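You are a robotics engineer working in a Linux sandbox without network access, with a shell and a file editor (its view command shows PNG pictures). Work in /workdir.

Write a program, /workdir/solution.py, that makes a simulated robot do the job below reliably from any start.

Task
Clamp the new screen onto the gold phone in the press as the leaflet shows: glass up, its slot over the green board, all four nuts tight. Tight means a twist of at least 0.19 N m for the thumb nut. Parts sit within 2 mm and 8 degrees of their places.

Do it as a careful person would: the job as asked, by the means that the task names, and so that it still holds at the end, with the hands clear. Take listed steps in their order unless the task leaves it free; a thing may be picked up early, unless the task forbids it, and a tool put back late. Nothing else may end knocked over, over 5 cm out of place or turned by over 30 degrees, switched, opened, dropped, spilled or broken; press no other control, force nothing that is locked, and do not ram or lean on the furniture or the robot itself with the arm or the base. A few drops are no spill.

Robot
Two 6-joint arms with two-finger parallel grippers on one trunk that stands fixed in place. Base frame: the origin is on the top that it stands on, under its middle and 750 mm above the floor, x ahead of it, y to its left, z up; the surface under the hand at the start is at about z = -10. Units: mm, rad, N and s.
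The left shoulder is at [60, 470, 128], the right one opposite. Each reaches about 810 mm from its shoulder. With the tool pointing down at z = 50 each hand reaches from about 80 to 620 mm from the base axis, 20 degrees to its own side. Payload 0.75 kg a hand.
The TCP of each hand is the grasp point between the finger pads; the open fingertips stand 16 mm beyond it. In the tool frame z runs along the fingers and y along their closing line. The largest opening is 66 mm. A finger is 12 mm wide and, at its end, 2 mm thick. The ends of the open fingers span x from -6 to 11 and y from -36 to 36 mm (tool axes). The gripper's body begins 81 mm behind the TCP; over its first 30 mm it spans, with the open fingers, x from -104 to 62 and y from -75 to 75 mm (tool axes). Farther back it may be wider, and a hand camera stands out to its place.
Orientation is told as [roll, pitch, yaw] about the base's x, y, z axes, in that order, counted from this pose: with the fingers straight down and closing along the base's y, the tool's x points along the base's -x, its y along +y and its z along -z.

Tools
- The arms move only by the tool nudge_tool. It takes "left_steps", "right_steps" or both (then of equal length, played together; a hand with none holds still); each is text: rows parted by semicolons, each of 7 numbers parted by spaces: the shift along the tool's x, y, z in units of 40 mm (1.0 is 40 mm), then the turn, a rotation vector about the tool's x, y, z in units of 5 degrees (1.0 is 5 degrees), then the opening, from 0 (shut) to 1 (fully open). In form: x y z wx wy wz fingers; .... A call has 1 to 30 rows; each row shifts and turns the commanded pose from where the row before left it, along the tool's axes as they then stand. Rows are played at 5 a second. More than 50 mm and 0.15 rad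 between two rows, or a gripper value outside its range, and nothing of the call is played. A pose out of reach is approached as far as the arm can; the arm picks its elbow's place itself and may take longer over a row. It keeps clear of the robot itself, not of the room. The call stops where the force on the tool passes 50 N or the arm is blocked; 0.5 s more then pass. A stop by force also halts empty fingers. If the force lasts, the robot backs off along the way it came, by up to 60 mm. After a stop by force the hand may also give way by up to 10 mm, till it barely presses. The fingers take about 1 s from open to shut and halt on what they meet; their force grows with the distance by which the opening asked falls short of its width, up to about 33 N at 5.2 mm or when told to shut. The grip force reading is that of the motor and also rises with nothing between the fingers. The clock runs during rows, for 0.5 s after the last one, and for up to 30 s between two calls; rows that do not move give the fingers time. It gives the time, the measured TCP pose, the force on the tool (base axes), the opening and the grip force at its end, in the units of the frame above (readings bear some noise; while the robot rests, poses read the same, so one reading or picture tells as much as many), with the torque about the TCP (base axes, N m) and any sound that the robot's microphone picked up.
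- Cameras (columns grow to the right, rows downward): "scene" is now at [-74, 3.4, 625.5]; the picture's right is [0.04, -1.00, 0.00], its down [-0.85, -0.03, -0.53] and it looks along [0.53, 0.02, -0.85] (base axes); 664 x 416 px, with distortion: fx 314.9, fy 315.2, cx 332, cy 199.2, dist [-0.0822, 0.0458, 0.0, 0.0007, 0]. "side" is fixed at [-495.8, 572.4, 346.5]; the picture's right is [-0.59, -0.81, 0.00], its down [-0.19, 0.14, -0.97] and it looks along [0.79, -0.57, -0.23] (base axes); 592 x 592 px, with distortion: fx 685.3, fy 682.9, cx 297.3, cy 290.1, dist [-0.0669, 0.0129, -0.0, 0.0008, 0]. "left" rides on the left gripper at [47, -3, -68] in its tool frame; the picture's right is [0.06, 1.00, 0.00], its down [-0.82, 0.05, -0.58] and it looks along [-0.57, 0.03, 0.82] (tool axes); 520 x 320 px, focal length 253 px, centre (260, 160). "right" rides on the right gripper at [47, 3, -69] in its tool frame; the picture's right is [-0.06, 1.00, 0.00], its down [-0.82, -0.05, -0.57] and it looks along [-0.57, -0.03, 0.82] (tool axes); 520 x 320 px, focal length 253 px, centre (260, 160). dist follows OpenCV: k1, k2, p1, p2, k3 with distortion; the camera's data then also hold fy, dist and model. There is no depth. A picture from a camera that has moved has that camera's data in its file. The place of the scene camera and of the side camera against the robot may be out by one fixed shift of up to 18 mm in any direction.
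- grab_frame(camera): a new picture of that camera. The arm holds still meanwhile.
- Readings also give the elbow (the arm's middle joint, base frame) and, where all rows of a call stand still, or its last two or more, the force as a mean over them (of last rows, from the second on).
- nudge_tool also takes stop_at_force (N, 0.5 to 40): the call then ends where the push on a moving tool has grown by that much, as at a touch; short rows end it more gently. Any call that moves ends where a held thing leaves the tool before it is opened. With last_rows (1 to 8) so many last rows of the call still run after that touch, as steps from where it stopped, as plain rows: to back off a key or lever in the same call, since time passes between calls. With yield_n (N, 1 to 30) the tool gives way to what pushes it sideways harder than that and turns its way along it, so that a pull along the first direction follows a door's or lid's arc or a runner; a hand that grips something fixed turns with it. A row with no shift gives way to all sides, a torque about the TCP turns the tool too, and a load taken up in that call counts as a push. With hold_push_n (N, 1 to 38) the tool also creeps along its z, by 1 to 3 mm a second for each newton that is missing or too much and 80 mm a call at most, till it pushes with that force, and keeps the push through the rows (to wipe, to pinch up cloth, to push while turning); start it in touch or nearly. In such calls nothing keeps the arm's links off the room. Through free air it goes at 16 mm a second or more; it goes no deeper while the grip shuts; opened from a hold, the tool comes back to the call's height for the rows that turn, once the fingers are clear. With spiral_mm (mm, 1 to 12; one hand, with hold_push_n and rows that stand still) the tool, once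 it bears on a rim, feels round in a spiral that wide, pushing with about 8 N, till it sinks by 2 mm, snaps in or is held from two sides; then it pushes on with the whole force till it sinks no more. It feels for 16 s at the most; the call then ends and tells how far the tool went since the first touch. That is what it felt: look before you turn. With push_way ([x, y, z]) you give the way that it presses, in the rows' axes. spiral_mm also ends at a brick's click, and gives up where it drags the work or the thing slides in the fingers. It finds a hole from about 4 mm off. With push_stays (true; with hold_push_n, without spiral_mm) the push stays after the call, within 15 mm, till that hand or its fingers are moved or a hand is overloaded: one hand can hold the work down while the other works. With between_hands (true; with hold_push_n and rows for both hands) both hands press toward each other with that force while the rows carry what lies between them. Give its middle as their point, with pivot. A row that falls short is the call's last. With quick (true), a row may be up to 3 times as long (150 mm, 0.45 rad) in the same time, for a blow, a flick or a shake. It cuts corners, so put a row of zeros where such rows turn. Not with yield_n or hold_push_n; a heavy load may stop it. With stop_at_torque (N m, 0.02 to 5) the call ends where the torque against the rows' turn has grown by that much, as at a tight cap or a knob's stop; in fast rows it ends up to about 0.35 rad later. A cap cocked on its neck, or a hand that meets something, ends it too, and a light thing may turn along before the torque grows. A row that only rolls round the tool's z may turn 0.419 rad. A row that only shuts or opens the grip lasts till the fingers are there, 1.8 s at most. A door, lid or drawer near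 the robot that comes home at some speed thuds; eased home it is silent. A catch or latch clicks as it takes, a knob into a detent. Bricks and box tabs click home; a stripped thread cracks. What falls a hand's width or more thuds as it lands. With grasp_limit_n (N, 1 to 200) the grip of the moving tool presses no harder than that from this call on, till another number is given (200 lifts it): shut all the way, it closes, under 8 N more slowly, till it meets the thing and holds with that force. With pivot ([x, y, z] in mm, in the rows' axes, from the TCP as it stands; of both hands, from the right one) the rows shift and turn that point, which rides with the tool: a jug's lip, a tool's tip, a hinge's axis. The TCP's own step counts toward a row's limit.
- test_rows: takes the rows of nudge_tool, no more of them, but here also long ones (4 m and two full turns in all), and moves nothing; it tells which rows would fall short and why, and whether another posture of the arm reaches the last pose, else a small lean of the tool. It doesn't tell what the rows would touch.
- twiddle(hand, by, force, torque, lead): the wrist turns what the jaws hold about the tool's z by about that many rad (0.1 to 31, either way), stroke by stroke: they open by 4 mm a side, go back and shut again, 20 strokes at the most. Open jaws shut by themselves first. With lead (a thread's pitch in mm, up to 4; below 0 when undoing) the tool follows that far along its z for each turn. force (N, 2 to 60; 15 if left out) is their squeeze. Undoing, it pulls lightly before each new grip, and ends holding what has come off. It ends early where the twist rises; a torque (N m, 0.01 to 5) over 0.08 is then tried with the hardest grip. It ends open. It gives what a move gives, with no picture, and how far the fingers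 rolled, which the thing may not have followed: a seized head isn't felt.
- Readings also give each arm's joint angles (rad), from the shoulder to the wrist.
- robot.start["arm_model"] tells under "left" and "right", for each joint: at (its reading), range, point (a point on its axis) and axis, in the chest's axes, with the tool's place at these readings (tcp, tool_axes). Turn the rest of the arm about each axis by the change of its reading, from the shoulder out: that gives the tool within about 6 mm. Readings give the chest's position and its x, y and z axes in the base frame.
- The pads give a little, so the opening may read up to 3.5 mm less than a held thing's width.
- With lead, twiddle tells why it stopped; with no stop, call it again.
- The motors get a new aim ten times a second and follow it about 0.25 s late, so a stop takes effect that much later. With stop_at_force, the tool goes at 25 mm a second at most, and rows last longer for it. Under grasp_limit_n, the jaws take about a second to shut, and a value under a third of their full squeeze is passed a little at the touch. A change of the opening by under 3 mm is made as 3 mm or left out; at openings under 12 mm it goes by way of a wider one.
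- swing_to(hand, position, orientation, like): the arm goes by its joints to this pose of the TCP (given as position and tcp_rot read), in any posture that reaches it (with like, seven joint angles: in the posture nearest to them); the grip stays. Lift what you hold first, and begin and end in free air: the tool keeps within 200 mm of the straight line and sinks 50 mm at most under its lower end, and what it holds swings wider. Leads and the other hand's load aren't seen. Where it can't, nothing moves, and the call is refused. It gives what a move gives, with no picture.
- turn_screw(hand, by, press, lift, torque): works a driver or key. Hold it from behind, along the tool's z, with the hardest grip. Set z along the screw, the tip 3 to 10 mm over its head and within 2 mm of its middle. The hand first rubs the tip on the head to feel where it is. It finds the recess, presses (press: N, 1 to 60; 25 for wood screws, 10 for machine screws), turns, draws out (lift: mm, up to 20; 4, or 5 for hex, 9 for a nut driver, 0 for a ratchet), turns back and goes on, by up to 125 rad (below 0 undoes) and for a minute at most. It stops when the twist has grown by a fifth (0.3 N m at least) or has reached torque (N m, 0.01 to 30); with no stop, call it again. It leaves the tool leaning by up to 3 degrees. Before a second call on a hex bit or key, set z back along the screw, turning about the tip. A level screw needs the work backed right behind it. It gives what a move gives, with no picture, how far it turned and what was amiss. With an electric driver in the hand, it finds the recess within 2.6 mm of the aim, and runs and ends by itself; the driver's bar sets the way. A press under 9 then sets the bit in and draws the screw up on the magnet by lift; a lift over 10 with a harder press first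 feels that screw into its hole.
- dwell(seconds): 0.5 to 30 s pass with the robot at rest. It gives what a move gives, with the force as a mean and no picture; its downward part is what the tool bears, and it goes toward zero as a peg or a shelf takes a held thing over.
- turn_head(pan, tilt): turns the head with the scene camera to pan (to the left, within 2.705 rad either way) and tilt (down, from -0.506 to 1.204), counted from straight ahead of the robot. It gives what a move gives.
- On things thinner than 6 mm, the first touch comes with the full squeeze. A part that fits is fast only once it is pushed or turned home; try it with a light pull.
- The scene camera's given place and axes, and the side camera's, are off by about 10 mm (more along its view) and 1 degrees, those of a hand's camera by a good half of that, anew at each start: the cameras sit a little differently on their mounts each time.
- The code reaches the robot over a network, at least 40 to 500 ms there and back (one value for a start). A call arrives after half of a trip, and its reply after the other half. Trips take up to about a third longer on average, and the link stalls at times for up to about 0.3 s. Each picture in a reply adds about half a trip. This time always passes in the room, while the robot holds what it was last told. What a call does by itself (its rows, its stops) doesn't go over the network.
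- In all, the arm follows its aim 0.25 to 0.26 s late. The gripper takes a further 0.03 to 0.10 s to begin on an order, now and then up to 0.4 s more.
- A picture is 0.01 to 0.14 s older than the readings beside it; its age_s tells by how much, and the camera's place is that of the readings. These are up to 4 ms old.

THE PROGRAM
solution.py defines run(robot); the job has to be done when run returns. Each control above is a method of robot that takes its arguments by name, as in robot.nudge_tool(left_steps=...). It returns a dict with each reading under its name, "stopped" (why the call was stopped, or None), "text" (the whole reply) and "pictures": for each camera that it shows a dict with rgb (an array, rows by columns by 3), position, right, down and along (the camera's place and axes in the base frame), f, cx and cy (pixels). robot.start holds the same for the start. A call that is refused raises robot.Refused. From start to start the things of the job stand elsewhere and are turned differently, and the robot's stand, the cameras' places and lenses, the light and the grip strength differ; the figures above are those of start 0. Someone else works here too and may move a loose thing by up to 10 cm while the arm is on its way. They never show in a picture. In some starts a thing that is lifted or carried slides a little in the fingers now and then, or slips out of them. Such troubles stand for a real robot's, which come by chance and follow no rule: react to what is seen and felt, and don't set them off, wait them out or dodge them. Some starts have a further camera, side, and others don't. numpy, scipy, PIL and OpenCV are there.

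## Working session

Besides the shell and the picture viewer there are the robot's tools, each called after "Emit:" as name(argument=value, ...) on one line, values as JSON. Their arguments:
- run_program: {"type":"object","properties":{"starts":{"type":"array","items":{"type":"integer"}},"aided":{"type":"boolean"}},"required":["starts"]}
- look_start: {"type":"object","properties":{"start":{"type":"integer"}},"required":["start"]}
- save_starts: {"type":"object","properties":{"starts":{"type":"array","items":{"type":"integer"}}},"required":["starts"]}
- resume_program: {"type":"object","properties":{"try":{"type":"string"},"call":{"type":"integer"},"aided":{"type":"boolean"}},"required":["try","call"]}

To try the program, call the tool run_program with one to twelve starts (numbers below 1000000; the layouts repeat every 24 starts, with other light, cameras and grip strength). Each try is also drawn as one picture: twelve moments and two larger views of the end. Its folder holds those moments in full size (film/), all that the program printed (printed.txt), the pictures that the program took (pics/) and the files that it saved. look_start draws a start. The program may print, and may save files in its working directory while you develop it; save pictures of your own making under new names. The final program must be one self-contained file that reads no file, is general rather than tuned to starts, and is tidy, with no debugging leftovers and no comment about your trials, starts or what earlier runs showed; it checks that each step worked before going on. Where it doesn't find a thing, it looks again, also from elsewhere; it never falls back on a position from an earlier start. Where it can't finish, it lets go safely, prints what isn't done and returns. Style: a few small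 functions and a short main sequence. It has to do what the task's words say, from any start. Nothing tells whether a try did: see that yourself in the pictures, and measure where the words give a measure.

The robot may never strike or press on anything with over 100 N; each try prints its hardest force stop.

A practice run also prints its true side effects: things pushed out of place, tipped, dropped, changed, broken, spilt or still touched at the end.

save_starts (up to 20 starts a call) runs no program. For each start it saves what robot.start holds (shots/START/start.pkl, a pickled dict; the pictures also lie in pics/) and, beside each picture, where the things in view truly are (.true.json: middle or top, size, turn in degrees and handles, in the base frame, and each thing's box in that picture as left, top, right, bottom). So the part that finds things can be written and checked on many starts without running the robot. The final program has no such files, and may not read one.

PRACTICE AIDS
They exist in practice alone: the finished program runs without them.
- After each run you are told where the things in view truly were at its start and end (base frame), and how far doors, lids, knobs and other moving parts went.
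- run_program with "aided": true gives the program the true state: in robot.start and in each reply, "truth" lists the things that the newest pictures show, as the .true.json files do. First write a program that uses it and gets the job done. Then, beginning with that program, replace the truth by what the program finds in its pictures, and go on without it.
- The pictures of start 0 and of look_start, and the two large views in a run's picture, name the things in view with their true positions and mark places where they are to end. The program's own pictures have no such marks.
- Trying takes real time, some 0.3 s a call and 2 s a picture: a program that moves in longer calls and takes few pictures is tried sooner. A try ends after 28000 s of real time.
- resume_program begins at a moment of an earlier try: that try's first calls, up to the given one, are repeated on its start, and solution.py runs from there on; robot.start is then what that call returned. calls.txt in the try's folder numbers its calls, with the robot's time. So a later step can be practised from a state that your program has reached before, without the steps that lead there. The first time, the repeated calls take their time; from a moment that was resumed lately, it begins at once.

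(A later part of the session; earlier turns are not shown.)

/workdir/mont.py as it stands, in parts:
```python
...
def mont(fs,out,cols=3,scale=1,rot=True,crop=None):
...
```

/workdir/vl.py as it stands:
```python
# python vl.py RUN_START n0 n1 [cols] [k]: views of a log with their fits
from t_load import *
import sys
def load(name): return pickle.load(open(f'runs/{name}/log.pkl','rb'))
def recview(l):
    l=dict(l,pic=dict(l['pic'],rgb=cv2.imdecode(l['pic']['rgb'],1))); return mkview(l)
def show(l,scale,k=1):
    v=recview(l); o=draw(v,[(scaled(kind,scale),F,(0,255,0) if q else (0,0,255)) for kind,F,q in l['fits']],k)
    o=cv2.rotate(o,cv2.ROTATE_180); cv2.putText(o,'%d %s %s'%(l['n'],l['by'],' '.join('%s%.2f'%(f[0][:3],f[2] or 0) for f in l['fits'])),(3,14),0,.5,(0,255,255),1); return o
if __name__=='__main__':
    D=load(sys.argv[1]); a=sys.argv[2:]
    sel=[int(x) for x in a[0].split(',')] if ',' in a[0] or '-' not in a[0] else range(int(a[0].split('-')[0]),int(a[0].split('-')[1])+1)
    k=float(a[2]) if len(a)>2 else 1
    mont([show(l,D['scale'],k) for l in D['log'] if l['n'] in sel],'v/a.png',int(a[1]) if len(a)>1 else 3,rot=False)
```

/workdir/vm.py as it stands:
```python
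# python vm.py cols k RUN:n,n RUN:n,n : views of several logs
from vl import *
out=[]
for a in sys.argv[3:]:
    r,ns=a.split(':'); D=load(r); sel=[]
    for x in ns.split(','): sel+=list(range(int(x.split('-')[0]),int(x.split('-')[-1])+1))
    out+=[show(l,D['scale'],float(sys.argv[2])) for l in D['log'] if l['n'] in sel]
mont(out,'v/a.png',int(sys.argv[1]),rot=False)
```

```bash
cd /workdir && grep -n "^step\|TROUBLE\|survey\|cost" runs/049_start72/trace.txt | cut -d: -f2- | sed 's/  */ /g' | cut -c1-110 | head -48; ./tt 049_start72 385 452
```

```text
step 0 peg call 54 t 91
survey 89 s 0.963 [307.7 21.8 -10.3] [ 770. -542.] 4.2 top0.59 21
 89 toppled peg [341. 262.] q0.59 left (0.6, 0) cost 7.0 
 TROUBLE 95 pick
step 0 peg call 99 t 276
survey 135 s 0.963 [308.2 21.7 -9.8] [ 770. -542.] 4.2 top0.66 21
 135 peg [ 53. 201.] q0.99 left (0, 0) cost 0.8 
step 1 peg call 171 t 404
 171 peg [321. 327.] q0.97 left (0, 0) cost 1.0 
step 2 peg call 197 t 440
 197 peg [ 292. -110.] q0.98 right (0, 0) cost 1.1 
step 3 peg call 233 t 484
 233 peg [260. 133.] q0.95 left (0, 0) cost 1.8 
step 4 peg call 267 t 532
 267 peg [519. 330.] q0.93 left (-0.15, 0) cost 4.9 
step 5 peg call 297 t 576
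 297 toppled peg [445. 279.] q0.63 left (0, 0) cost 5.7 RELAY [410. 15.7]
survey 358 s 0.963 [310.4 20.2 -9.8] [ 770. -542.] 4.2 top0.76 16
 358 toppled peg [414. 35.] q0.76 left (-0.72, 0) cost 10.0 
 TROUBLE 450 fit_in
step 5 peg call 463 t 921
survey 499 s 0.963 [310.3 21. -10.1] [ 770. -542.] 4.2 16
 547 toppled peg [399. 34.] q0.80 left (0.45, 0) cost 7.5 RELAY [213.6 48.6]
survey 608 s 0.963 [310.3 21. -10.1] [ 770. -542.] 4.2 top0.73 16
 621 toppled peg [198. 34.] q0.73 right (0.72, 0) cost 8.5 
 TROUBLE 637 move
step 5 peg call 643 t 1234
 667 toppled peg [197. 38.] q0.73 left (0, 0) cost 5.1 RELAY [410. 15.7]
 687 toppled peg [414. 34.] q0.70 left (-0.72, 0) cost 11.7 
 TROUBLE 698 pick
step 5 peg call 703 t 1307
 703 toppled peg [417. 33.] q0.71 left (0.72, 0) cost 11.6 
 TROUBLE 726 fit_in
step 5 peg call 740 t 1391
 740 toppled peg [415. 37.] q0.82 left (0.72, 0) cost 11.1 
 TROUBLE 763 fit_in
step 5 peg call 776 t 1469
survey 812 s 0.963 [310.3 20.9 -10.1] [ 770. -542.] 4.2 top0.76 16
 1030 toppled peg [400. 39.] q0.76 left (-0.72, 0) cost 13.3 
 TROUBLE 1107 fit_in
step 5 peg call 1120 t 1814
survey 1156 s 0.963 [310.6 21.3 -9.9] [ 770. -542.] 4.2 top0.79 16
 1185 toppled peg [394. 33.] q0.79 right (-0.15, 0) cost 12.2 RELAY [213.6 21.4]
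survey 1244 s 0.963 [310.6 21.3 -9.9] [ 770. -542.] 4.2 top0.66 16
 1254 toppled peg [199. 32.] q0.66 left (-0.72, 0) cost 10.8 
 TROUBLE 1341 fit_in
step 5 peg call 1355 t 2216
survey 1391 s 0.963 [310.5 22. -10. ] [ 770. -542.] 4.2 16
 385 load 0.94 [ 18.7 -0.9 -12.1] pitch -53.6
 385 refit press 0.79 [-0.2 -0. 0.2 0.1 -0.1 -0. ] z-0.1
 387 trim [0. 0.8] moved [-1.5 0. ]
 389 trim [0.8 0.4] moved [-0.2 0.1]
 391 trim [0.6 0.3] moved [-0.1 0. ]
 393 trim [0.5 0.2] moved [-0.2 0.3]
 395 trim [0.4 0.1] moved [-0. 0.1]
 396 lower z31.7 [ 0.2 -0.8 6.5 -0.1 -0.2 0.1] F [-0.3 -0.8 8.1]
 397 load 0.88 [ 18.7 -1. -11.9] pitch -53.7
 398 move z50.0 [ 2.4 2.5 -1.8 0.3 -0.9 0. ] F [ 2.8 -2.6 -5.9]
 399 move z39.3 [-1. -1.1 -0.1 -0.2 0.2 -0.2] F [-8.8 7.3 1.8]
 400 load 0.71 0.88 0.83 [ 18.5 -0.9 -11.8] pitch -53.7
 400 refit press 0.83 [ 0.1 0.2 0. -0.1 -0.1 0.1] z-0.1
 402 trim [1.1 2. ] moved [-0.3 0.2]
 404 trim [0.7 0.9] moved [ 1. -0.2]
 406 trim [0.1 0.7] moved [-0.2 0.2]
 408 trim [0.2 0.5] moved [0. 0.]
 410 trim [0.1 0.4] moved [0. 0.]
 411 lower z31.6 [ 0.3 -0.7 5.1 -0.4 -0.1 0.4] F [ 7.5 -9. 8.9]
 412 load 0.82 0.88 0.83 [ 18.6 -0.8 -11.8] pitch -53.8
 413 move z48.6 [ 1.7 3. -0.9 0.6 -0.8 -0.1] F [ 3.7 -3.2 -5.2]
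 414 move z39.4 [-2.4 -0.2 -1.2 0.3 0.2 0. ] F [ 0.5 -0.8 4.7]
 415 load 0.83 0.83 0.82 [ 18.7 -0.8 -11.5] pitch -54.1
 415 refit press 0.85 [ 0.1 0.2 -0. -0.1 -0. 0.1] z-0.2
 417 trim [ 1.7 -0.3] moved [ 0.3 -0.4]
 419 trim [0.7 0.1] moved [ 0.3 -0.1]
 421 trim [0.4 0.1] moved [ 0. -0.1]
 422 lower z31.6 [ 0.5 -1.4 6.3 -0.7 -0.3 -0.1] F [-2.9 3.9 8.7]
 423 load 0.76 0.71 0.88 [ 18.7 -0.8 -11.5] pitch -54.4
 424 move z49.7 [ 4.1 0.8 -3.8 0.1 -0.6 0.1] F [ 0. 0.3 -5.1]
 425 move z39.3 [ 0.8 -1.6 3.5 -0.3 -0.3 0.3] F [ 1. -3.1 3.9]
 426 load 0.88 [ 18.7 -0.6 -11.5] pitch -54.4
 426 refit press 0.79 [-0. -0.1 0.2 0. -0. -0. ] z-0.0
 428 trim [-0.6 3. ] moved [-2. 1.]
 430 trim [0.7 1. ] moved [-1.8 0.6]
 432 trim [1. 0.5] moved [0. 0.]
 434 trim [0.8 0.4] moved [ 0.1 -0.1]
 436 trim [0.6 0.3] moved [-0.2 0.2]
 437 lower z31.8 [ 0.3 -0.6 6.1 -0.2 -0.1 -0.3] F [-7.7 5.8 10.3]
 438 load 0.76 0.89 0.83 [ 18.8 -0.6 -11.2] pitch -54.6
 439 move z50.0 [ 3.6 2.7 -4.4 0.7 -0.9 -0.1] F [ 0.2 -2.1 -5.4]
 440 move z39.4 [-0.3 -0.6 2.4 0. -0.1 -0.1] F [ 1.1 -2. 4.4]
 441 load 0.83 0.94 0.88 [ 18.7 -0.6 -11.2] pitch -54.6
 441 refit press 0.81 [ 0.3 0.5 -0.2 0. -0. 0.2] z-0.2
 443 trim [-0.3 0.3] moved [-0. -0.]
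 444 lower z31.4 [-0.8 -1.6 6.7 -0.8 0. 0. ] F [ 0.5 -2.9 7.3]
 445 lower z29.4 [ 0.6 -3. 8.8 -1.1 0.1 -0.2] F [-8.8 7. 7.4]
 446 lower z27.4 [ 0.6 -3.2 10.9 -1.3 0. -0.1] F [ 2.4 -3.4 11.5]
 447 load 0.94 [ 18.7 -0.5 -11.1] pitch -54.8
 448 move z50.0 [-1. 1.1 -3.4 0.1 0.5 -0.4] F [-0.4 -0.9 -6.4]
 449 move z39.1 [ 1.4 -1.6 5.9 -0.7 -0.2 0.4] F [ 9.7 -12. -1.7]
 450 load 0.94 [ 18.7 -0.5 -11.2] pitch -54.7
 450 refit press 0.78 [-0. 0.1 0.2 0. -0.1 0. ] z-0.1
 TROUBLE 450 fit_in
Setback: the peg does not go in.
 452 move z114.0 [ 0.5 4.1 -4.3 0.4 0.5 0.1] F [10.8 -8.5 -2. ]
```

```bash
cd /workdir && ./tt 049_start72 89 96;  ./tt 049_start72 358 384; rm -f v/a.png; python vm.py 3 1 049_start72:91,95,364-385,397,726 | tail -3
```

```text
 89 toppled peg [341. 262.] q0.59 left (0.6, 0) cost 7.0 
 90 move z110.0 [ 0.6 -2.5 1.1 -0.3 -0.4 -0.4] F [10.1 -3.9 -0.7]
 92 grip 23.2 0.1
 93 move z45.0 [ 0. 1.1 -0.8 -0.1 0.3 0.1] F [1.1 0. 2.5]
 94 move z15.8 [ 1.7 -1.3 -0.4 -0.2 0. 0. ] F [ 1.9 -0.2 3. ]
 95 refit toppled peg 0.00 [ 0. 0. 0. -0. 0. 0.] z-2.1
 TROUBLE 95 pick
Setback: the peg is not under the hand.
 96 grip 35.3 0.0
 358 toppled peg [414. 35.] q0.76 left (-0.72, 0) cost 10.0 
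 360 move z110.0 [-0.2 2.3 1.7 0.3 -0.1 0.1] F [ 1.6 -0.3 3.8]
 362 grip 23.9 0.0
 363 move z45.0 [-1. -1.3 -0.4 -0.2 -0.3 -0.3] F [ 1.8 -0.6 3.8]
 364 move z18.3 [ 0.8 -1.2 0.6 0.1 0.3 -0.1] F [-0.9 0.4 4.5]
 365 refit toppled peg 0.92 [ 0.5 -0.7 -0.2 -5.4 0. -1.4] z-0.3
 366 pick z2.8 [ 1.3 -0.1 2. -0.2 -0.1 0. ] F [ 0. -0.2 5.3]
 367 refit toppled peg 0.75 [ 0.1 -0.3 -0.1 -0.6 0. -0. ] z-0.5
 368 grip 10.3 33.0
 369 move z29.8 [ 1.1 1.2 -2. 0.2 -0.2 0.2] F [ 0.4 0.5 -6.4]
 370 load 0.56 0.79 0.83 [ 18.7 0. -12.6] pitch -48.7
 372 move z123.7 [ 0.2 1.3 0.3 -0.1 -0.5 -0.1] F [-6.1 7.4 -0.8]
 373 load 0.72 0.94 0.94 [ 17.6 -0.5 -12.1] pitch -50.6
 373 refit press 1.00 [-0.6 0.6 -0.7 0. 0.1 0.1] z-0.2
 374 move z77.0 [-2. -0.4 -2.1 0.2 0.4 -0.2] F [-0.2 -1.2 2.4]
 375 move z38.5 [-1.1 -0.8 0.3 0. -0.1 -0.1] F [ 1.1 -1.4 2.9]
 376 load 0.65 0.83 1.00 [ 18.1 -1.2 -11.5] pitch -52.7
 376 refit press 0.82 [-0.8 -0.4 -0.2 0.1 -0.1 -0. ] z-0.4
 378 trim [-1.3 0.5] moved [-1.3 1.1]
 379 lower z30.7 [ 0.6 -1. 3.9 -0.4 -0.1 0.1] F [-0.9 1.3 3.8]
 380 lower z28.7 [ 0.8 -1.2 4.4 -0.3 0. -0.1] F [-6.3 6.7 4.7]
 381 lower z22.6 [-0.1 -0.6 10.4 -0.3 0.4 0.1] F [-9.6 10.8 11.5]
 382 load 1.00 [ 18.7 -0.9 -12. ] pitch -53.5
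 383 move z44.8 [ 2.1 -2.5 3. -0.5 -0.1 0. ] F [ 1.3 -1.3 -6.4]
 384 move z39.2 [-0.5 -0.7 1. 0.2 -0.2 -0.3] F [ 0.7 -2.5 2.9]
```

View /workdir/v/a.png

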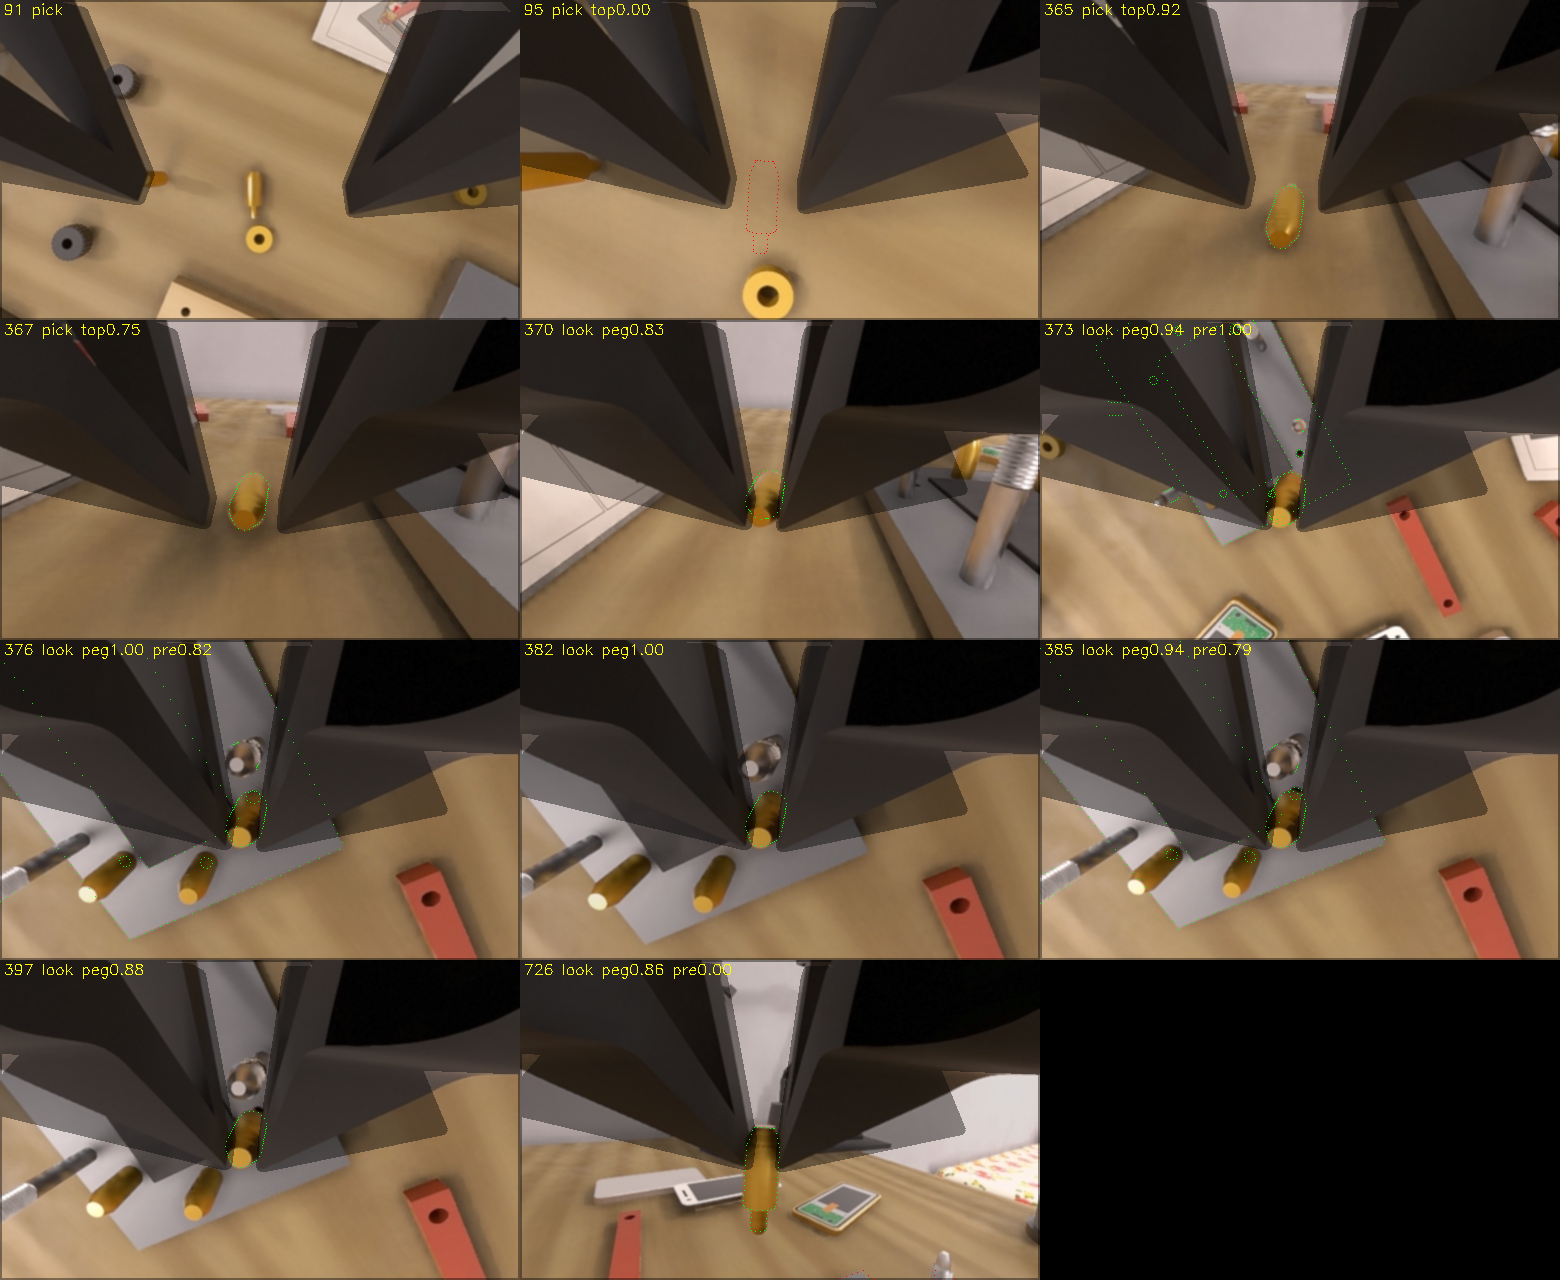

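```bash
cd /workdir && for r in 26:232:300 40:345:400; do IFS=: read s a b <<< $r; ./tt 049_start$s $a $b | grep "cost"; done; ./tt 049_start86 820 910 | grep -v "trim\|survey" | cut -c1-110 | grep -v "move z2[01]" ; rm -f v/a.png; python vm.py 3 1 049_start86:830,834,880-903
```

```text
 257 peg [165. 136.] q0.98 left (0, 0) cost 1.4 
 372 peg [130. -31.] q0.98 right (0, 0) cost 1.4 
 820 lower z67.2 [ 0.2 -0.7 1.7 -0.3 -0. 0.1] F [ 1.8 -4.9 2.8]
 821 lower z62.9 [ 0.6 -0.3 2.9 -0.3 -0. -0. ] F [ 0.4 -3.6 6.8]
 822 lower z60.9 [ 0.7 -0.3 4.9 -0.3 -0. -0. ] F [ 2.8 -6.1 10.2]
 823 grip 23.9 3.2
 824 grip 36.7 0.1
 825 move z99.5 [-0.6 -0.9 4.2 -0.4 -0.1 -0.4] F [ 0.2 -1.5 -5. ]
 826 grip 65.9 0.2
 827 refit press 0.83 [-0.2 -0.1 0.1 -0.1 -0.1 -0. ] z0.4
 827 refit nut 0.90 [ 0.9 -0.8 -1.3 0. -0. -3.9] z63.3
 827 CONFIRM nut [-1. -0.7 -1.3]
step 19 nut call 827 t 1365
 827 nut [318. 143.] q0.94 right (-0.6, 0) cost 5.4 
 828 move z190.0 [-3.9 0.8 -2.7 -1.5 -0.2 -0.1] F [ 7.1 -3.3 2.1]
 829 move z110.0 [ 1.9 -1.5 -9.8 -1.5 0. -0.3] F [-3.5 -9.6 -0.8]
 831 grip 37.1 0.1
 832 move z45.0 [-0.6 -0.6 -4.8 -0.3 0.1 0.1] F [0. 2. 4.]
 833 move z19.5 [-0. -0.9 0.3 -0.2 -0.3 0.3] F [0.3 0.4 4.1]
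 834 refit nut 0.00 [ 0. 0. 0. -0. -0. -0.] z0.1
 TROUBLE 834 pick
Setback: the nut is not under the hand.
 835 grip 49.0 0.0
 836 move z110.0 [ 0.1 0.3 1.7 0.2 0.2 -0.1] F [-0.4 -1.1 -4.7]
 838 refit press 0.85 [-0. -0. 0.2 -0. -0. -0. ] z1.3
 838 refit nut 0.85 [ 1.2 1. -1.2 0. -0. -0.2] z64.3
 838 refit nut 0.97 [ 0.9 0.2 -0.4 -0. 0. -0.9] z65.0
step 19 nut call 838 t 1385
 839 grip 66.1 0.0
 860 move z190.0 [-3.2 2.4 1.1 1. -0. 0.5] F [6.4 3.5 2.3]
 861 grip 65.9 0.0
 875 nut [316. 147.] q0.90 left (0.6, 0) cost 5.7 
 876 move z110.0 [ 0.1 0.3 -1.6 0.1 -0. -0. ] F [ 1.6 -0.8 3.4]
 878 grip 38.0 0.1
 879 move z45.0 [-0.4 -0.6 0.9 0. -0.2 0.2] F [-0.1 -1.7 2.7]
 880 move z19.7 [ 0. -0.3 -1.6 -0. -0. -0.2] F [ 0.2 -0.6 4.8]
 881 refit nut 0.98 [ 0.1 0.1 0.4 -0. 0. -3.4] z0.6
 882 pick z0.4 [ 0.1 0.2 1.9 0.1 -0. 0. ] F [ 0.5 -2.4 6. ]
 883 refit nut 0.93 [-0. -0. 0.1 0. 0. 5.2] z0.7
 884 grip 23.0 33.0
 885 move z27.0 [ 0.1 -0.5 1.8 -0. 0. -0.1] F [ 2.4 -1.6 -5.9]
 886 load 0.82 0.82 0.81 [-2.4 -0.1 -3.6] pitch -34.6
 888 move z110.0 [ 1.3 1.3 -4.4 0.9 -0.1 0.1] F [-4.5 10.1 -0.1]
 889 load 0.73 0.73 0.73 [-2.5 -0.1 -3.4] pitch -34.5
 889 refit press 0.93 [ 0.4 0.5 -1.2 -0.2 -0. 0.1] z0.1
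 890 move z88.6 [-1.6 2. -7.2 0.5 0.2 0. ] F [ 4.1 -9.1 1. ]
 891 move z74.6 [-0.3 0.9 1. 0.4 -0. -0.2] F [-5.4 8.6 0.7]
 892 load 0.70 0.70 0.75 [-2.6 -0.1 -3.3] pitch -34.5
 892 refit press 0.92 [ 0.1 0.4 0. 0. -0.1 0. ] z0.1
 893 lower z66.9 [ 1.3 -1.9 4.1 -0.4 -0.3 0.1] F [-0.9 -1.3 3.4]
 894 lower z64.9 [ 1.8 -2.5 4.5 -0.7 -0.3 0. ] F [-0.2 -1.1 6.1]
 895 lower z62.9 [ 1.6 -2.4 6.1 -0.8 -0.1 0.2] F [ 1. -2. 7.3]
 896 lower z62.6 [-0.3 -0.7 6.1 -0.2 0. 0.1] F [-0.4 3.1 9.9]
 897 grip 23.8 3.3
 !! note 898 heard: thud
 898 grip 36.7 0.0
 899 move z107.0 [ 0.7 -2.2 5.3 -0.9 -0.3 0.1] F [ 0.4 -0.9 -4.9]
 900 grip 65.9 0.0
 901 refit press 0.95 [-0.7 -0.2 0. 0.2 0. -0.1] z0.2
 901 refit nut 0.00 [0. 0. 0. 0. 0. 0.] z64.5
 903 move z189.6 [ 0.2 3.1 2.8 -0.3 -0.3 0.3] F [ 5.2 -9.5 1.5]
 904 refit press 0.95 [-0.3 -0.6 0.6 0.1 -0. 0. ] z0.7
 904 refit nut 0.00 [0. 0. 0. 0. 0. 0.] z65.0
 905 move z189.6 [ 0.3 -1. -0.8 0. -0.1 -0.1] F [-2. 9.4 -3.2]
 906 refit press 0.96 [-0. -0.2 -0.2 -0. 0. 0. ] z0.5
 906 refit nut 0.00 [0. 0. 0. 0. 0. 0.] z64.8
 907 move z189.6 [-2.1 -1.1 0.7 -0.1 0.1 -0.1] F [-2.9 3.7 -0.1]
 908 refit press 0.96 [ 0.1 -0.1 0.2 0. 0. -0.1] z0.7
 908 refit nut 0.00 [0. 0. 0. 0. 0. 0.] z65.0
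 TROUBLE 908 confirm
Setback: the nut does not lie on its seat.
 909 grip 65.9 0.2
 910 move z190.3 [ 0. 0. 0. 0. -0. -0.] F [-2.6 2.5 0.1]
```

View /workdir/v/a.png

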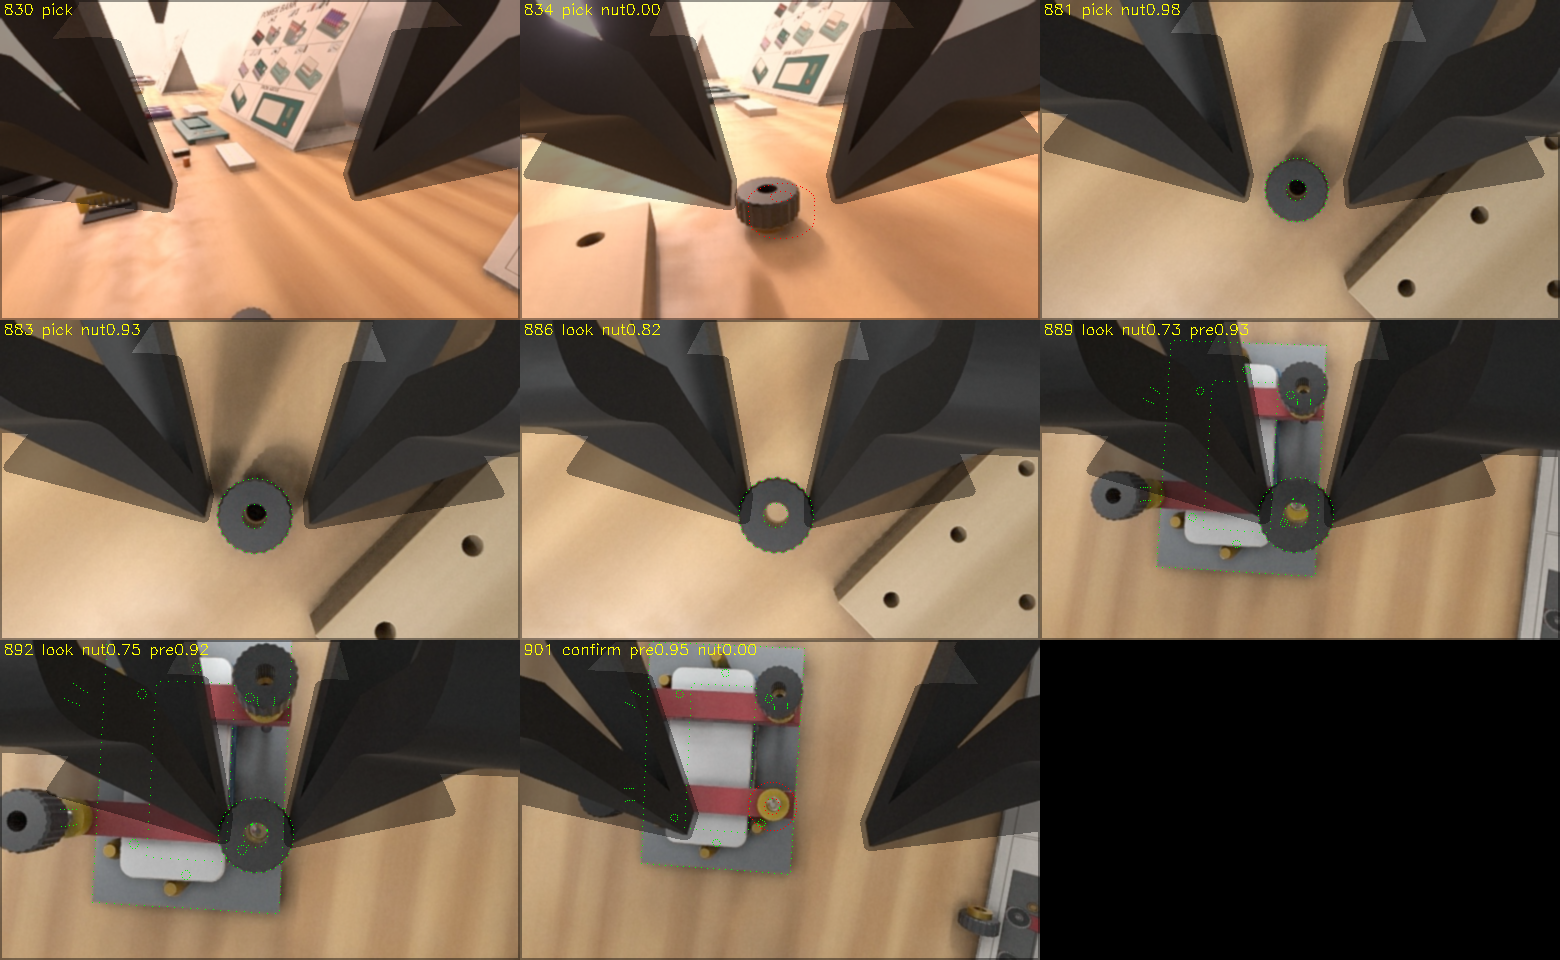

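```bash
cd /workdir && ls runs/049_start47/pics | wc -l; ls runs/049_start47/pics | sed -n '1,3p;$p'; ./tt 049_start47 412 530 | grep -v "refit peg\|move z1[0-9][0-9]\|move z2[01]" | cut -c1-100
```

```text
984
000_left.json
000_left.png
000_right.json
997_left.png
 413 trim [1.6 1.3] moved [-0.1 -0. ]
 415 trim [0.9 0.6] moved [0.9 0.3]
 416 pick z7.7 [ 3.2 2.2 3. 0.5 -0.4 -0. ] F [-0.6 2. 3. ]
 417 lower z8.2 [ 0.1 -0.1 -0.2 -0.3 0.1 0.1] F [-3.6 -2.6 2.5]
 418 refit screen 0.92 [ 0. 0.4 -0.1 -0. -0.1 0. ] z10.1
 420 trim [-2.4 -0.8] moved [-1.2 1.4]
 421 grip 60.5 9.6
 422 move z33.0 [ 1.2 1. 1.3 -0.3 0. -0.2] F [-0.3 -0.3 -6.2]
 423 load 0.91 [-1.1 -0.3 1.8] pitch 0.4
 425 load 0.96 [-1.3 -0.3 1.8] pitch 0.3
 425 refit press 0.00 [0. 0. 0. 0. 0. 0.] z-0.4
 426 move z77.0 [-0.5 -1.4 -1.7 -0.7 0.3 0. ] F [ 0.8 -0.2 2.5]
 427 move z44.5 [ 0.6 1.6 -1.5 0.2 -0.1 -0.2] F [-0.2 1.5 3.7]
 428 load 1.00 [-1.5 -0.4 1.8] pitch 0.2
 428 refit press 0.83 [ 1.4 -0. 0. -0.1 0.1 -0.1] z-0.4
 430 trim [ 0.7 -2. ] moved [-0.4 -1.3]
 432 trim [ 0.5 -0.3] moved [-0. 0.]
 433 lower z36.7 [-0.4 -1.6 0.9 -0.3 -0.1 -0. ] F [-2.9 -5. 1.2]
 434 lower z30.4 [-0.1 -1. 1.2 0. 0.1 0.1] F [-2.4 -3.6 1.1]
 435 lower z24.1 [ 0. -0.2 3.6 0.2 -0.1 0. ] F [0. 1.3 3.6]
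 436 lower z22.1 [-0.1 0.4 3.7 0.2 -0.1 0. ] F [-0.2 0.4 2.4]
 437 grip 60.7 4.0
 438 grip 65.9 0.0
 439 move z86.0 [ 0.6 -0.7 2.4 0.1 -0.4 0.2] F [ 1.7 0.4 -3.8]
 440 grip 65.9 0.0
 441 refit press 0.84 [-0.5 -0. 0. -0. -0. 0.1] z-0.4
 441 refit screen 1.00 [ 0.7 4.9 0.3 0. -0. -0.1] z24.9
 443 refit press 0.94 [-0.4 -0.1 -0.1 -0. -0. -0. ] z-0.5
 443 refit screen 1.00 [ 0.7 4.6 0.6 0. 0. -0.1] z25.1
 445 refit press 0.92 [ 0.1 -0.1 -0. -0.1 -0.1 -0. ] z-0.5
 445 refit screen 1.00 [ 0.6 4.7 0.5 0. -0. -0.1] z25.0
 447 refit press 0.91 [ 0.1 0.2 0. 0.1 -0.1 -0. ] z-0.5
 447 refit screen 1.00 [ 1. 4.5 0.8 0. 0. -0. ] z25.3
 TROUBLE 447 confirm
Setback: the screen does not lie on its seat.
 448 grip 65.9 0.1
 451 refit press 0.96 [-0. 0. 0.1 -0. 0. 0. ] z-0.1
step 7 screen call 451 t 688
 453 refit press 0.97 [ 0. -0. -0. -0. -0. -0.] z-0.3
 453 screen [345. -23.] q1.00 right (-0.15, 0) cost 4.7 
 456 grip 65.9 0.0
 457 move z58.5 [ 2.1 1.4 -0.8 0.1 -0.2 -0.2] F [1.2 1.1 3.4]
 458 move z33.5 [-1.1 -1.4 -0.5 -0.2 0.3 0.2] F [0.7 0.8 3.4]
 459 refit screen 0.97 [ 0.7 -0. -0.1 0. -0.1 -0.1] z24.9
 461 trim [1.9 1.3] moved [1.4 0.7]
 462 pick z23.6 [ 0.8 1.9 2.1 0.2 -0.2 -0. ] F [0.7 0.6 2.7]
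 463 refit screen 0.94 [ 0. -0.1 0. -0. 0. -0. ] z24.9
 464 grip 61.1 10.3
 465 move z49.2 [ 1.1 0.6 -0.9 -0.5 0. -0. ] F [ 1.3 1.2 -6.9]
 466 load 1.00 [-3.1 -0.4 1.3] pitch 8.9
 468 load 0.98 [-3.1 -0.4 1.3] pitch 9.0
 468 refit press 0.00 [0. 0. 0. 0. 0. 0.] z-0.3
 469 move z77.0 [ 2.2 0.4 0.8 0. -0.1 0.2] F [0.9 1.2 1.1]
 470 move z45.6 [ 2.4 -0.8 2.8 -0. -0.3 -0.1] F [1.5 1.7 2. ]
 471 load 1.00 [-3.2 -0.4 1.3] pitch 9.0
 471 refit press 0.76 [ 1.4 0.4 -0.1 -0.1 0. 0.1] z-0.4
 473 trim [-1.3 0.8] moved [-1.8 0. ]
 474 lower z37.8 [-0.1 -0.4 -1.7 -0.1 -0. 0. ] F [1.7 0.6 1.8]
 475 lower z31.2 [ 0.1 2. 1.1 0.6 -0.3 -0.1] F [1.9 0.8 2.2]
 476 lower z24.6 [ 0.7 1.5 1.8 0.1 -0.2 0. ] F [0.7 0.4 2.8]
 477 grip 61.3 3.5
 478 grip 65.9 0.0
 479 move z86.0 [ 0. 1.2 3.4 0.3 -0. -0.5] F [ 0.1 0.5 -4.4]
 480 grip 65.9 0.1
 481 refit press 0.91 [-0.2 -0.1 -0.1 -0.1 0. -0. ] z-0.4
 481 refit screen 1.00 [ 0.6 5.1 0.3 0. -0. 0.9] z24.8
 483 refit press 0.96 [-0.7 -0. 0. 0. -0.1 -0.1] z-0.4
 483 refit screen 1.00 [0.6 5. 0.7 0. 0. 0.9] z25.2
 485 refit press 0.90 [-0.1 -0.2 0.1 -0.1 -0.1 -0. ] z-0.3
 485 refit screen 1.00 [0.5 5.2 0.5 0. 0. 0.9] z25.1
 487 refit press 0.92 [ 0.1 -0.1 -0. 0. 0. -0. ] z-0.4
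 487 refit screen 0.99 [0.8 4.9 0.8 0. 0. 1. ] z25.4
 TROUBLE 487 confirm
Setback: the screen does not lie on its seat.
 488 grip 65.9 0.1
 491 refit press 0.97 [-0. -0. 0. -0. -0. -0.] z-0.3
step 7 screen call 491 t 773
 493 refit press 0.97 [ 0. 0. 0. -0. 0. -0.] z-0.7
 493 screen [345. -22.] q1.00 right (0, 0) cost 6.5 
 497 grip 65.9 0.1
 498 move z58.9 [-2.5 -1.7 -0.6 -0.3 0.3 0.1] F [-0.8 0.6 3.4]
 499 move z33.9 [-1. 0.4 0.4 0. -0. 0. ] F [-0.6 -0.1 3.8]
 500 refit screen 1.00 [-0.2 -0.2 -0.3 -0.2 -0. -0. ] z25.0
 502 trim [ 0.8 -0.5] moved [ 1.9 -0.6]
 503 pick z22.5 [ 0.7 0.8 0.9 0.1 -0.1 -0. ] F [0.5 0.9 2.8]
 504 refit screen 1.00 [-0.2 -0. -0.1 -0. -0. -0. ] z24.9
 506 trim [-1.6 -0.6] moved [-1.4 -0.8]
 507 grip 61.1 9.9
 508 move z44.9 [-1.1 0.2 1.4 0.1 0. -0.2] F [ 1.5 3. -5.9]
 509 load 1.00 [-2.6 -0.4 5.1] pitch 0.5
 511 load 1.00 [-2.6 -0.4 5.1] pitch 0.5
 511 refit press 0.00 [ 0. 0. 0. 0. 0. -0.] z-0.7
 512 move z77.0 [ 1.1 -0.1 2.8 0.4 -0.4 -0.5] F [ 0.4 -0.6 1.9]
 513 move z40.8 [ 1.3 0.5 -0.2 0. 0.1 0. ] F [0. 0.7 1.8]
 514 load 1.00 [-2.7 -0.4 5.2] pitch 0.5
 514 refit press 0.57 [ 0.7 -0.2 0.1 -0. -0.1 0.1] z-0.6
 516 trim [-0.9 -1.4] moved [-2.7 -1.9]
 518 trim [0.9 0.2] moved [-0.3 -0.3]
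 520 trim [0.7 0.3] moved [0.2 0.1]
 521 lower z33.2 [ 0.6 1. 1.1 0.2 -0.1 -0. ] F [ 0. -0.6 0.7]
 522 lower z28.5 [ 1.2 0.5 2.2 0.2 -0.5 0. ] F [0.9 0.6 0.7]
 523 lower z23.9 [ 1.4 0.8 3.2 0.2 -0.3 0. ] F [ 0.5 -0.2 1. ]
 524 lower z21.9 [ 1.1 1.3 2.8 0.3 -0.5 0. ] F [-1.2 -1.8 0.5]
 525 grip 61.3 3.7
 526 grip 65.9 0.1
 527 move z86.0 [-0.4 -0.3 4.8 0.8 -0.6 -0.1] F [ 2.4 -0.2 -4.7]
 528 grip 65.9 0.0
 529 refit press 0.87 [-0.2 0.1 0. -0.1 -0.1 -0.1] z-0.6
 529 refit screen 1.00 [ 0.7 1.4 0.4 -0.1 0. 0.6] z24.7
 529 CONFIRM screen [ 1.5 -0.5 0.4]
step 8 pad call 529 t 833
```

```bash
cd /workdir && cat mont.py | head -20; ./tt 049_start47 451 453 | head; cat runs/049_start47/pics/220_*.json | head -c 600; cat > vp.py <<'E'
# python vp.py cols k RUN n,n-m : raw pictures of a run
import sys,glob,cv2,numpy as np
from mont import mont
out=[];k=float(sys.argv[2])
for x in sys.argv[4].split(','):
    for n in range(int(x.split('-')[0]),int(x.split('-')[-1])+1):
        for f in glob.glob('runs/%s/pics/%03d_*.png'%(sys.argv[3],n)):
            o=cv2.resize(cv2.rotate(cv2.imread(f),cv2.ROTATE_180),None,fx=k,fy=k,interpolation=cv2.INTER_AREA if k<1 else cv2.INTER_CUBIC); cv2.putText(o,str(n),(3,14),0,.5,(0,255,255),1); out.append(o)
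mont(out,'v/a.png',int(sys.argv[1]),rot=False)
E
rm -f v/a.png; python vp.py 5 0.6 049_start47 185-204
```

```text
import cv2,glob,numpy as np,sys
def mont(fs,out,cols=3,scale=1,rot=True,crop=None):
    ims=[]
    for f in fs:
        i=cv2.imread(f) if isinstance(f,str) else f
        if rot and i.shape[:2]==(320,520): i=cv2.rotate(i,cv2.ROTATE_180)
        if crop: i=i[crop[1]:crop[3],crop[0]:crop[2]]
        if scale!=1: i=cv2.resize(i,None,fx=scale,fy=scale,interpolation=cv2.INTER_CUBIC)
        i=i.copy()
        if isinstance(f,str): cv2.putText(i,f.split('/')[-1][:-4],(3,12),0,0.45,(0,255,255),1)
        ims.append(i)
    h=max(i.shape[0] for i in ims); w=max(i.shape[1] for i in ims)
    ims=[cv2.copyMakeBorder(i,0,h-i.shape[0],0,w-i.shape[1],0) for i in ims]
    while len(ims)%cols: ims.append(np.zeros_like(ims[0]))
    cv2.imwrite(out,np.vstack([np.hstack(ims[r:r+cols]) for r in range(0,len(ims),cols)]))
def pics(run): return sorted(f for f in glob.glob(f'runs/{run}*/pics/*.png') if not f.split('/')[-1].startswith('000'))
 451 refit press 0.96 [-0. 0. 0.1 -0. 0. 0. ] z-0.1
 451 refit peg 0.65 [ 1.6 8.4 0. -0. -0.1 0.1] z4.9
 451 refit peg 1.00 [ 0.4 -0.4 -0.1 -0. -0. -0.4] z5.3
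step 7 screen call 451 t 688
 452 move z199.9 [-0.4 -1.5 -4.6 -0.6 0.4 -0.1] F [ 7.5 12.5 3.4]
 453 refit press 0.97 [ 0. -0. -0. -0. -0. -0.] z-0.3
 453 refit peg 0.69 [ 1.8 8.9 0. -0. -0.1 0. ] z4.8
 453 refit peg 1.00 [ 0.1 -0.3 -0.1 0. -0. 0.4] z4.9
 453 screen [345. -23.] q1.00 right (-0.15, 0) cost 4.7 cat: 'runs/049_start47/pics/220_*.json': No such file or directory
```

View /workdir/v/a.png

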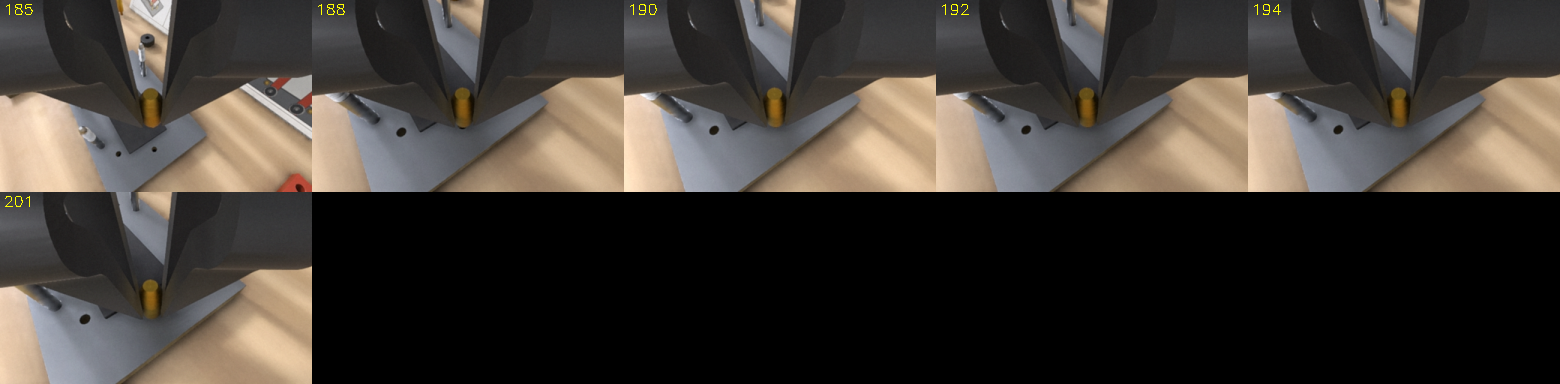

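```bash
cd /workdir && grep -n "refit peg 0.[0-7]\|CONFIRM p[eh]" runs/049_start47/trace.txt | cut -d: -f2- | sed 's/  */ /g' | head -20; rm -f v/a.png; python vp.py 3 1 049_start47 400-403,441,443,445,447,451,1975-1982
```

```text
 126 CONFIRM peg [ 0. 0.5 -0.1]
 176 CONFIRM peg [-0.2 0.2 -0.2]
 216 CONFIRM peg [ 0. -0. -0.1]
 262 CONFIRM peg [-0.6 0.1 -0.2]
 297 CONFIRM peg [-0.6 -0.3 -0.1]
 345 CONFIRM peg [-0.3 0.4 -0.2]
 385 CONFIRM phone [0.8 0.4 0.9]
 451 refit peg 0.65 [ 1.6 8.4 0. -0. -0.1 0.1] z4.9
 451 refit peg 0.74 [-0.6 -0.7 -0.1 -0. -0. -0.1] z5.0
 453 refit peg 0.69 [ 1.8 8.9 0. -0. -0.1 0. ] z4.8
 453 refit peg 0.75 [ 1.3 -1.6 0. 0. -0.1 0.8] z5.0
 453 refit peg 0.76 [-0.1 -1.2 -0. 0. -0.1 -0.2] z4.8
 453 refit peg 0.74 [-0.2 -0.2 -0.1 0.1 0. -0.8] z4.8
 491 refit peg 0.69 [ 2.1 10.4 0.1 -0. -0.1 0.2] z4.8
 491 refit peg 0.73 [ 1.8 -1.6 0. -0. -0.1 0.8] z5.0
 493 refit peg 0.69 [ 2. 9.9 0.1 -0. -0.1 0.7] z4.5
 493 refit peg 0.77 [ 1.7 -1.2 0. 0. -0.2 1. ] z4.6
 532 refit peg 0.67 [-1.3 1.9 0.1 0.1 0. 1.5] z5.0
 532 refit peg 0.67 [ 1.3 -1.3 0. 0. -0.1 0.6] z4.8
 532 refit peg 0.77 [ 0.3 0.1 -0. 0.1 -0. 0.8] z4.6
```

View /workdir/v/a.png

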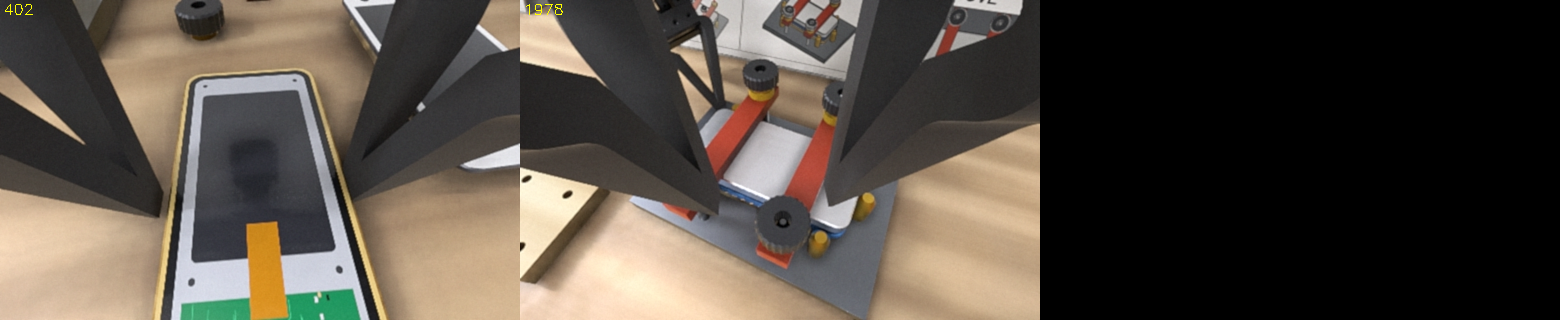

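```bash
cd /workdir && rm -f v/a.png; python vp.py 3 1 049_start47 432-440,490-506
```

```text
(no output)
```

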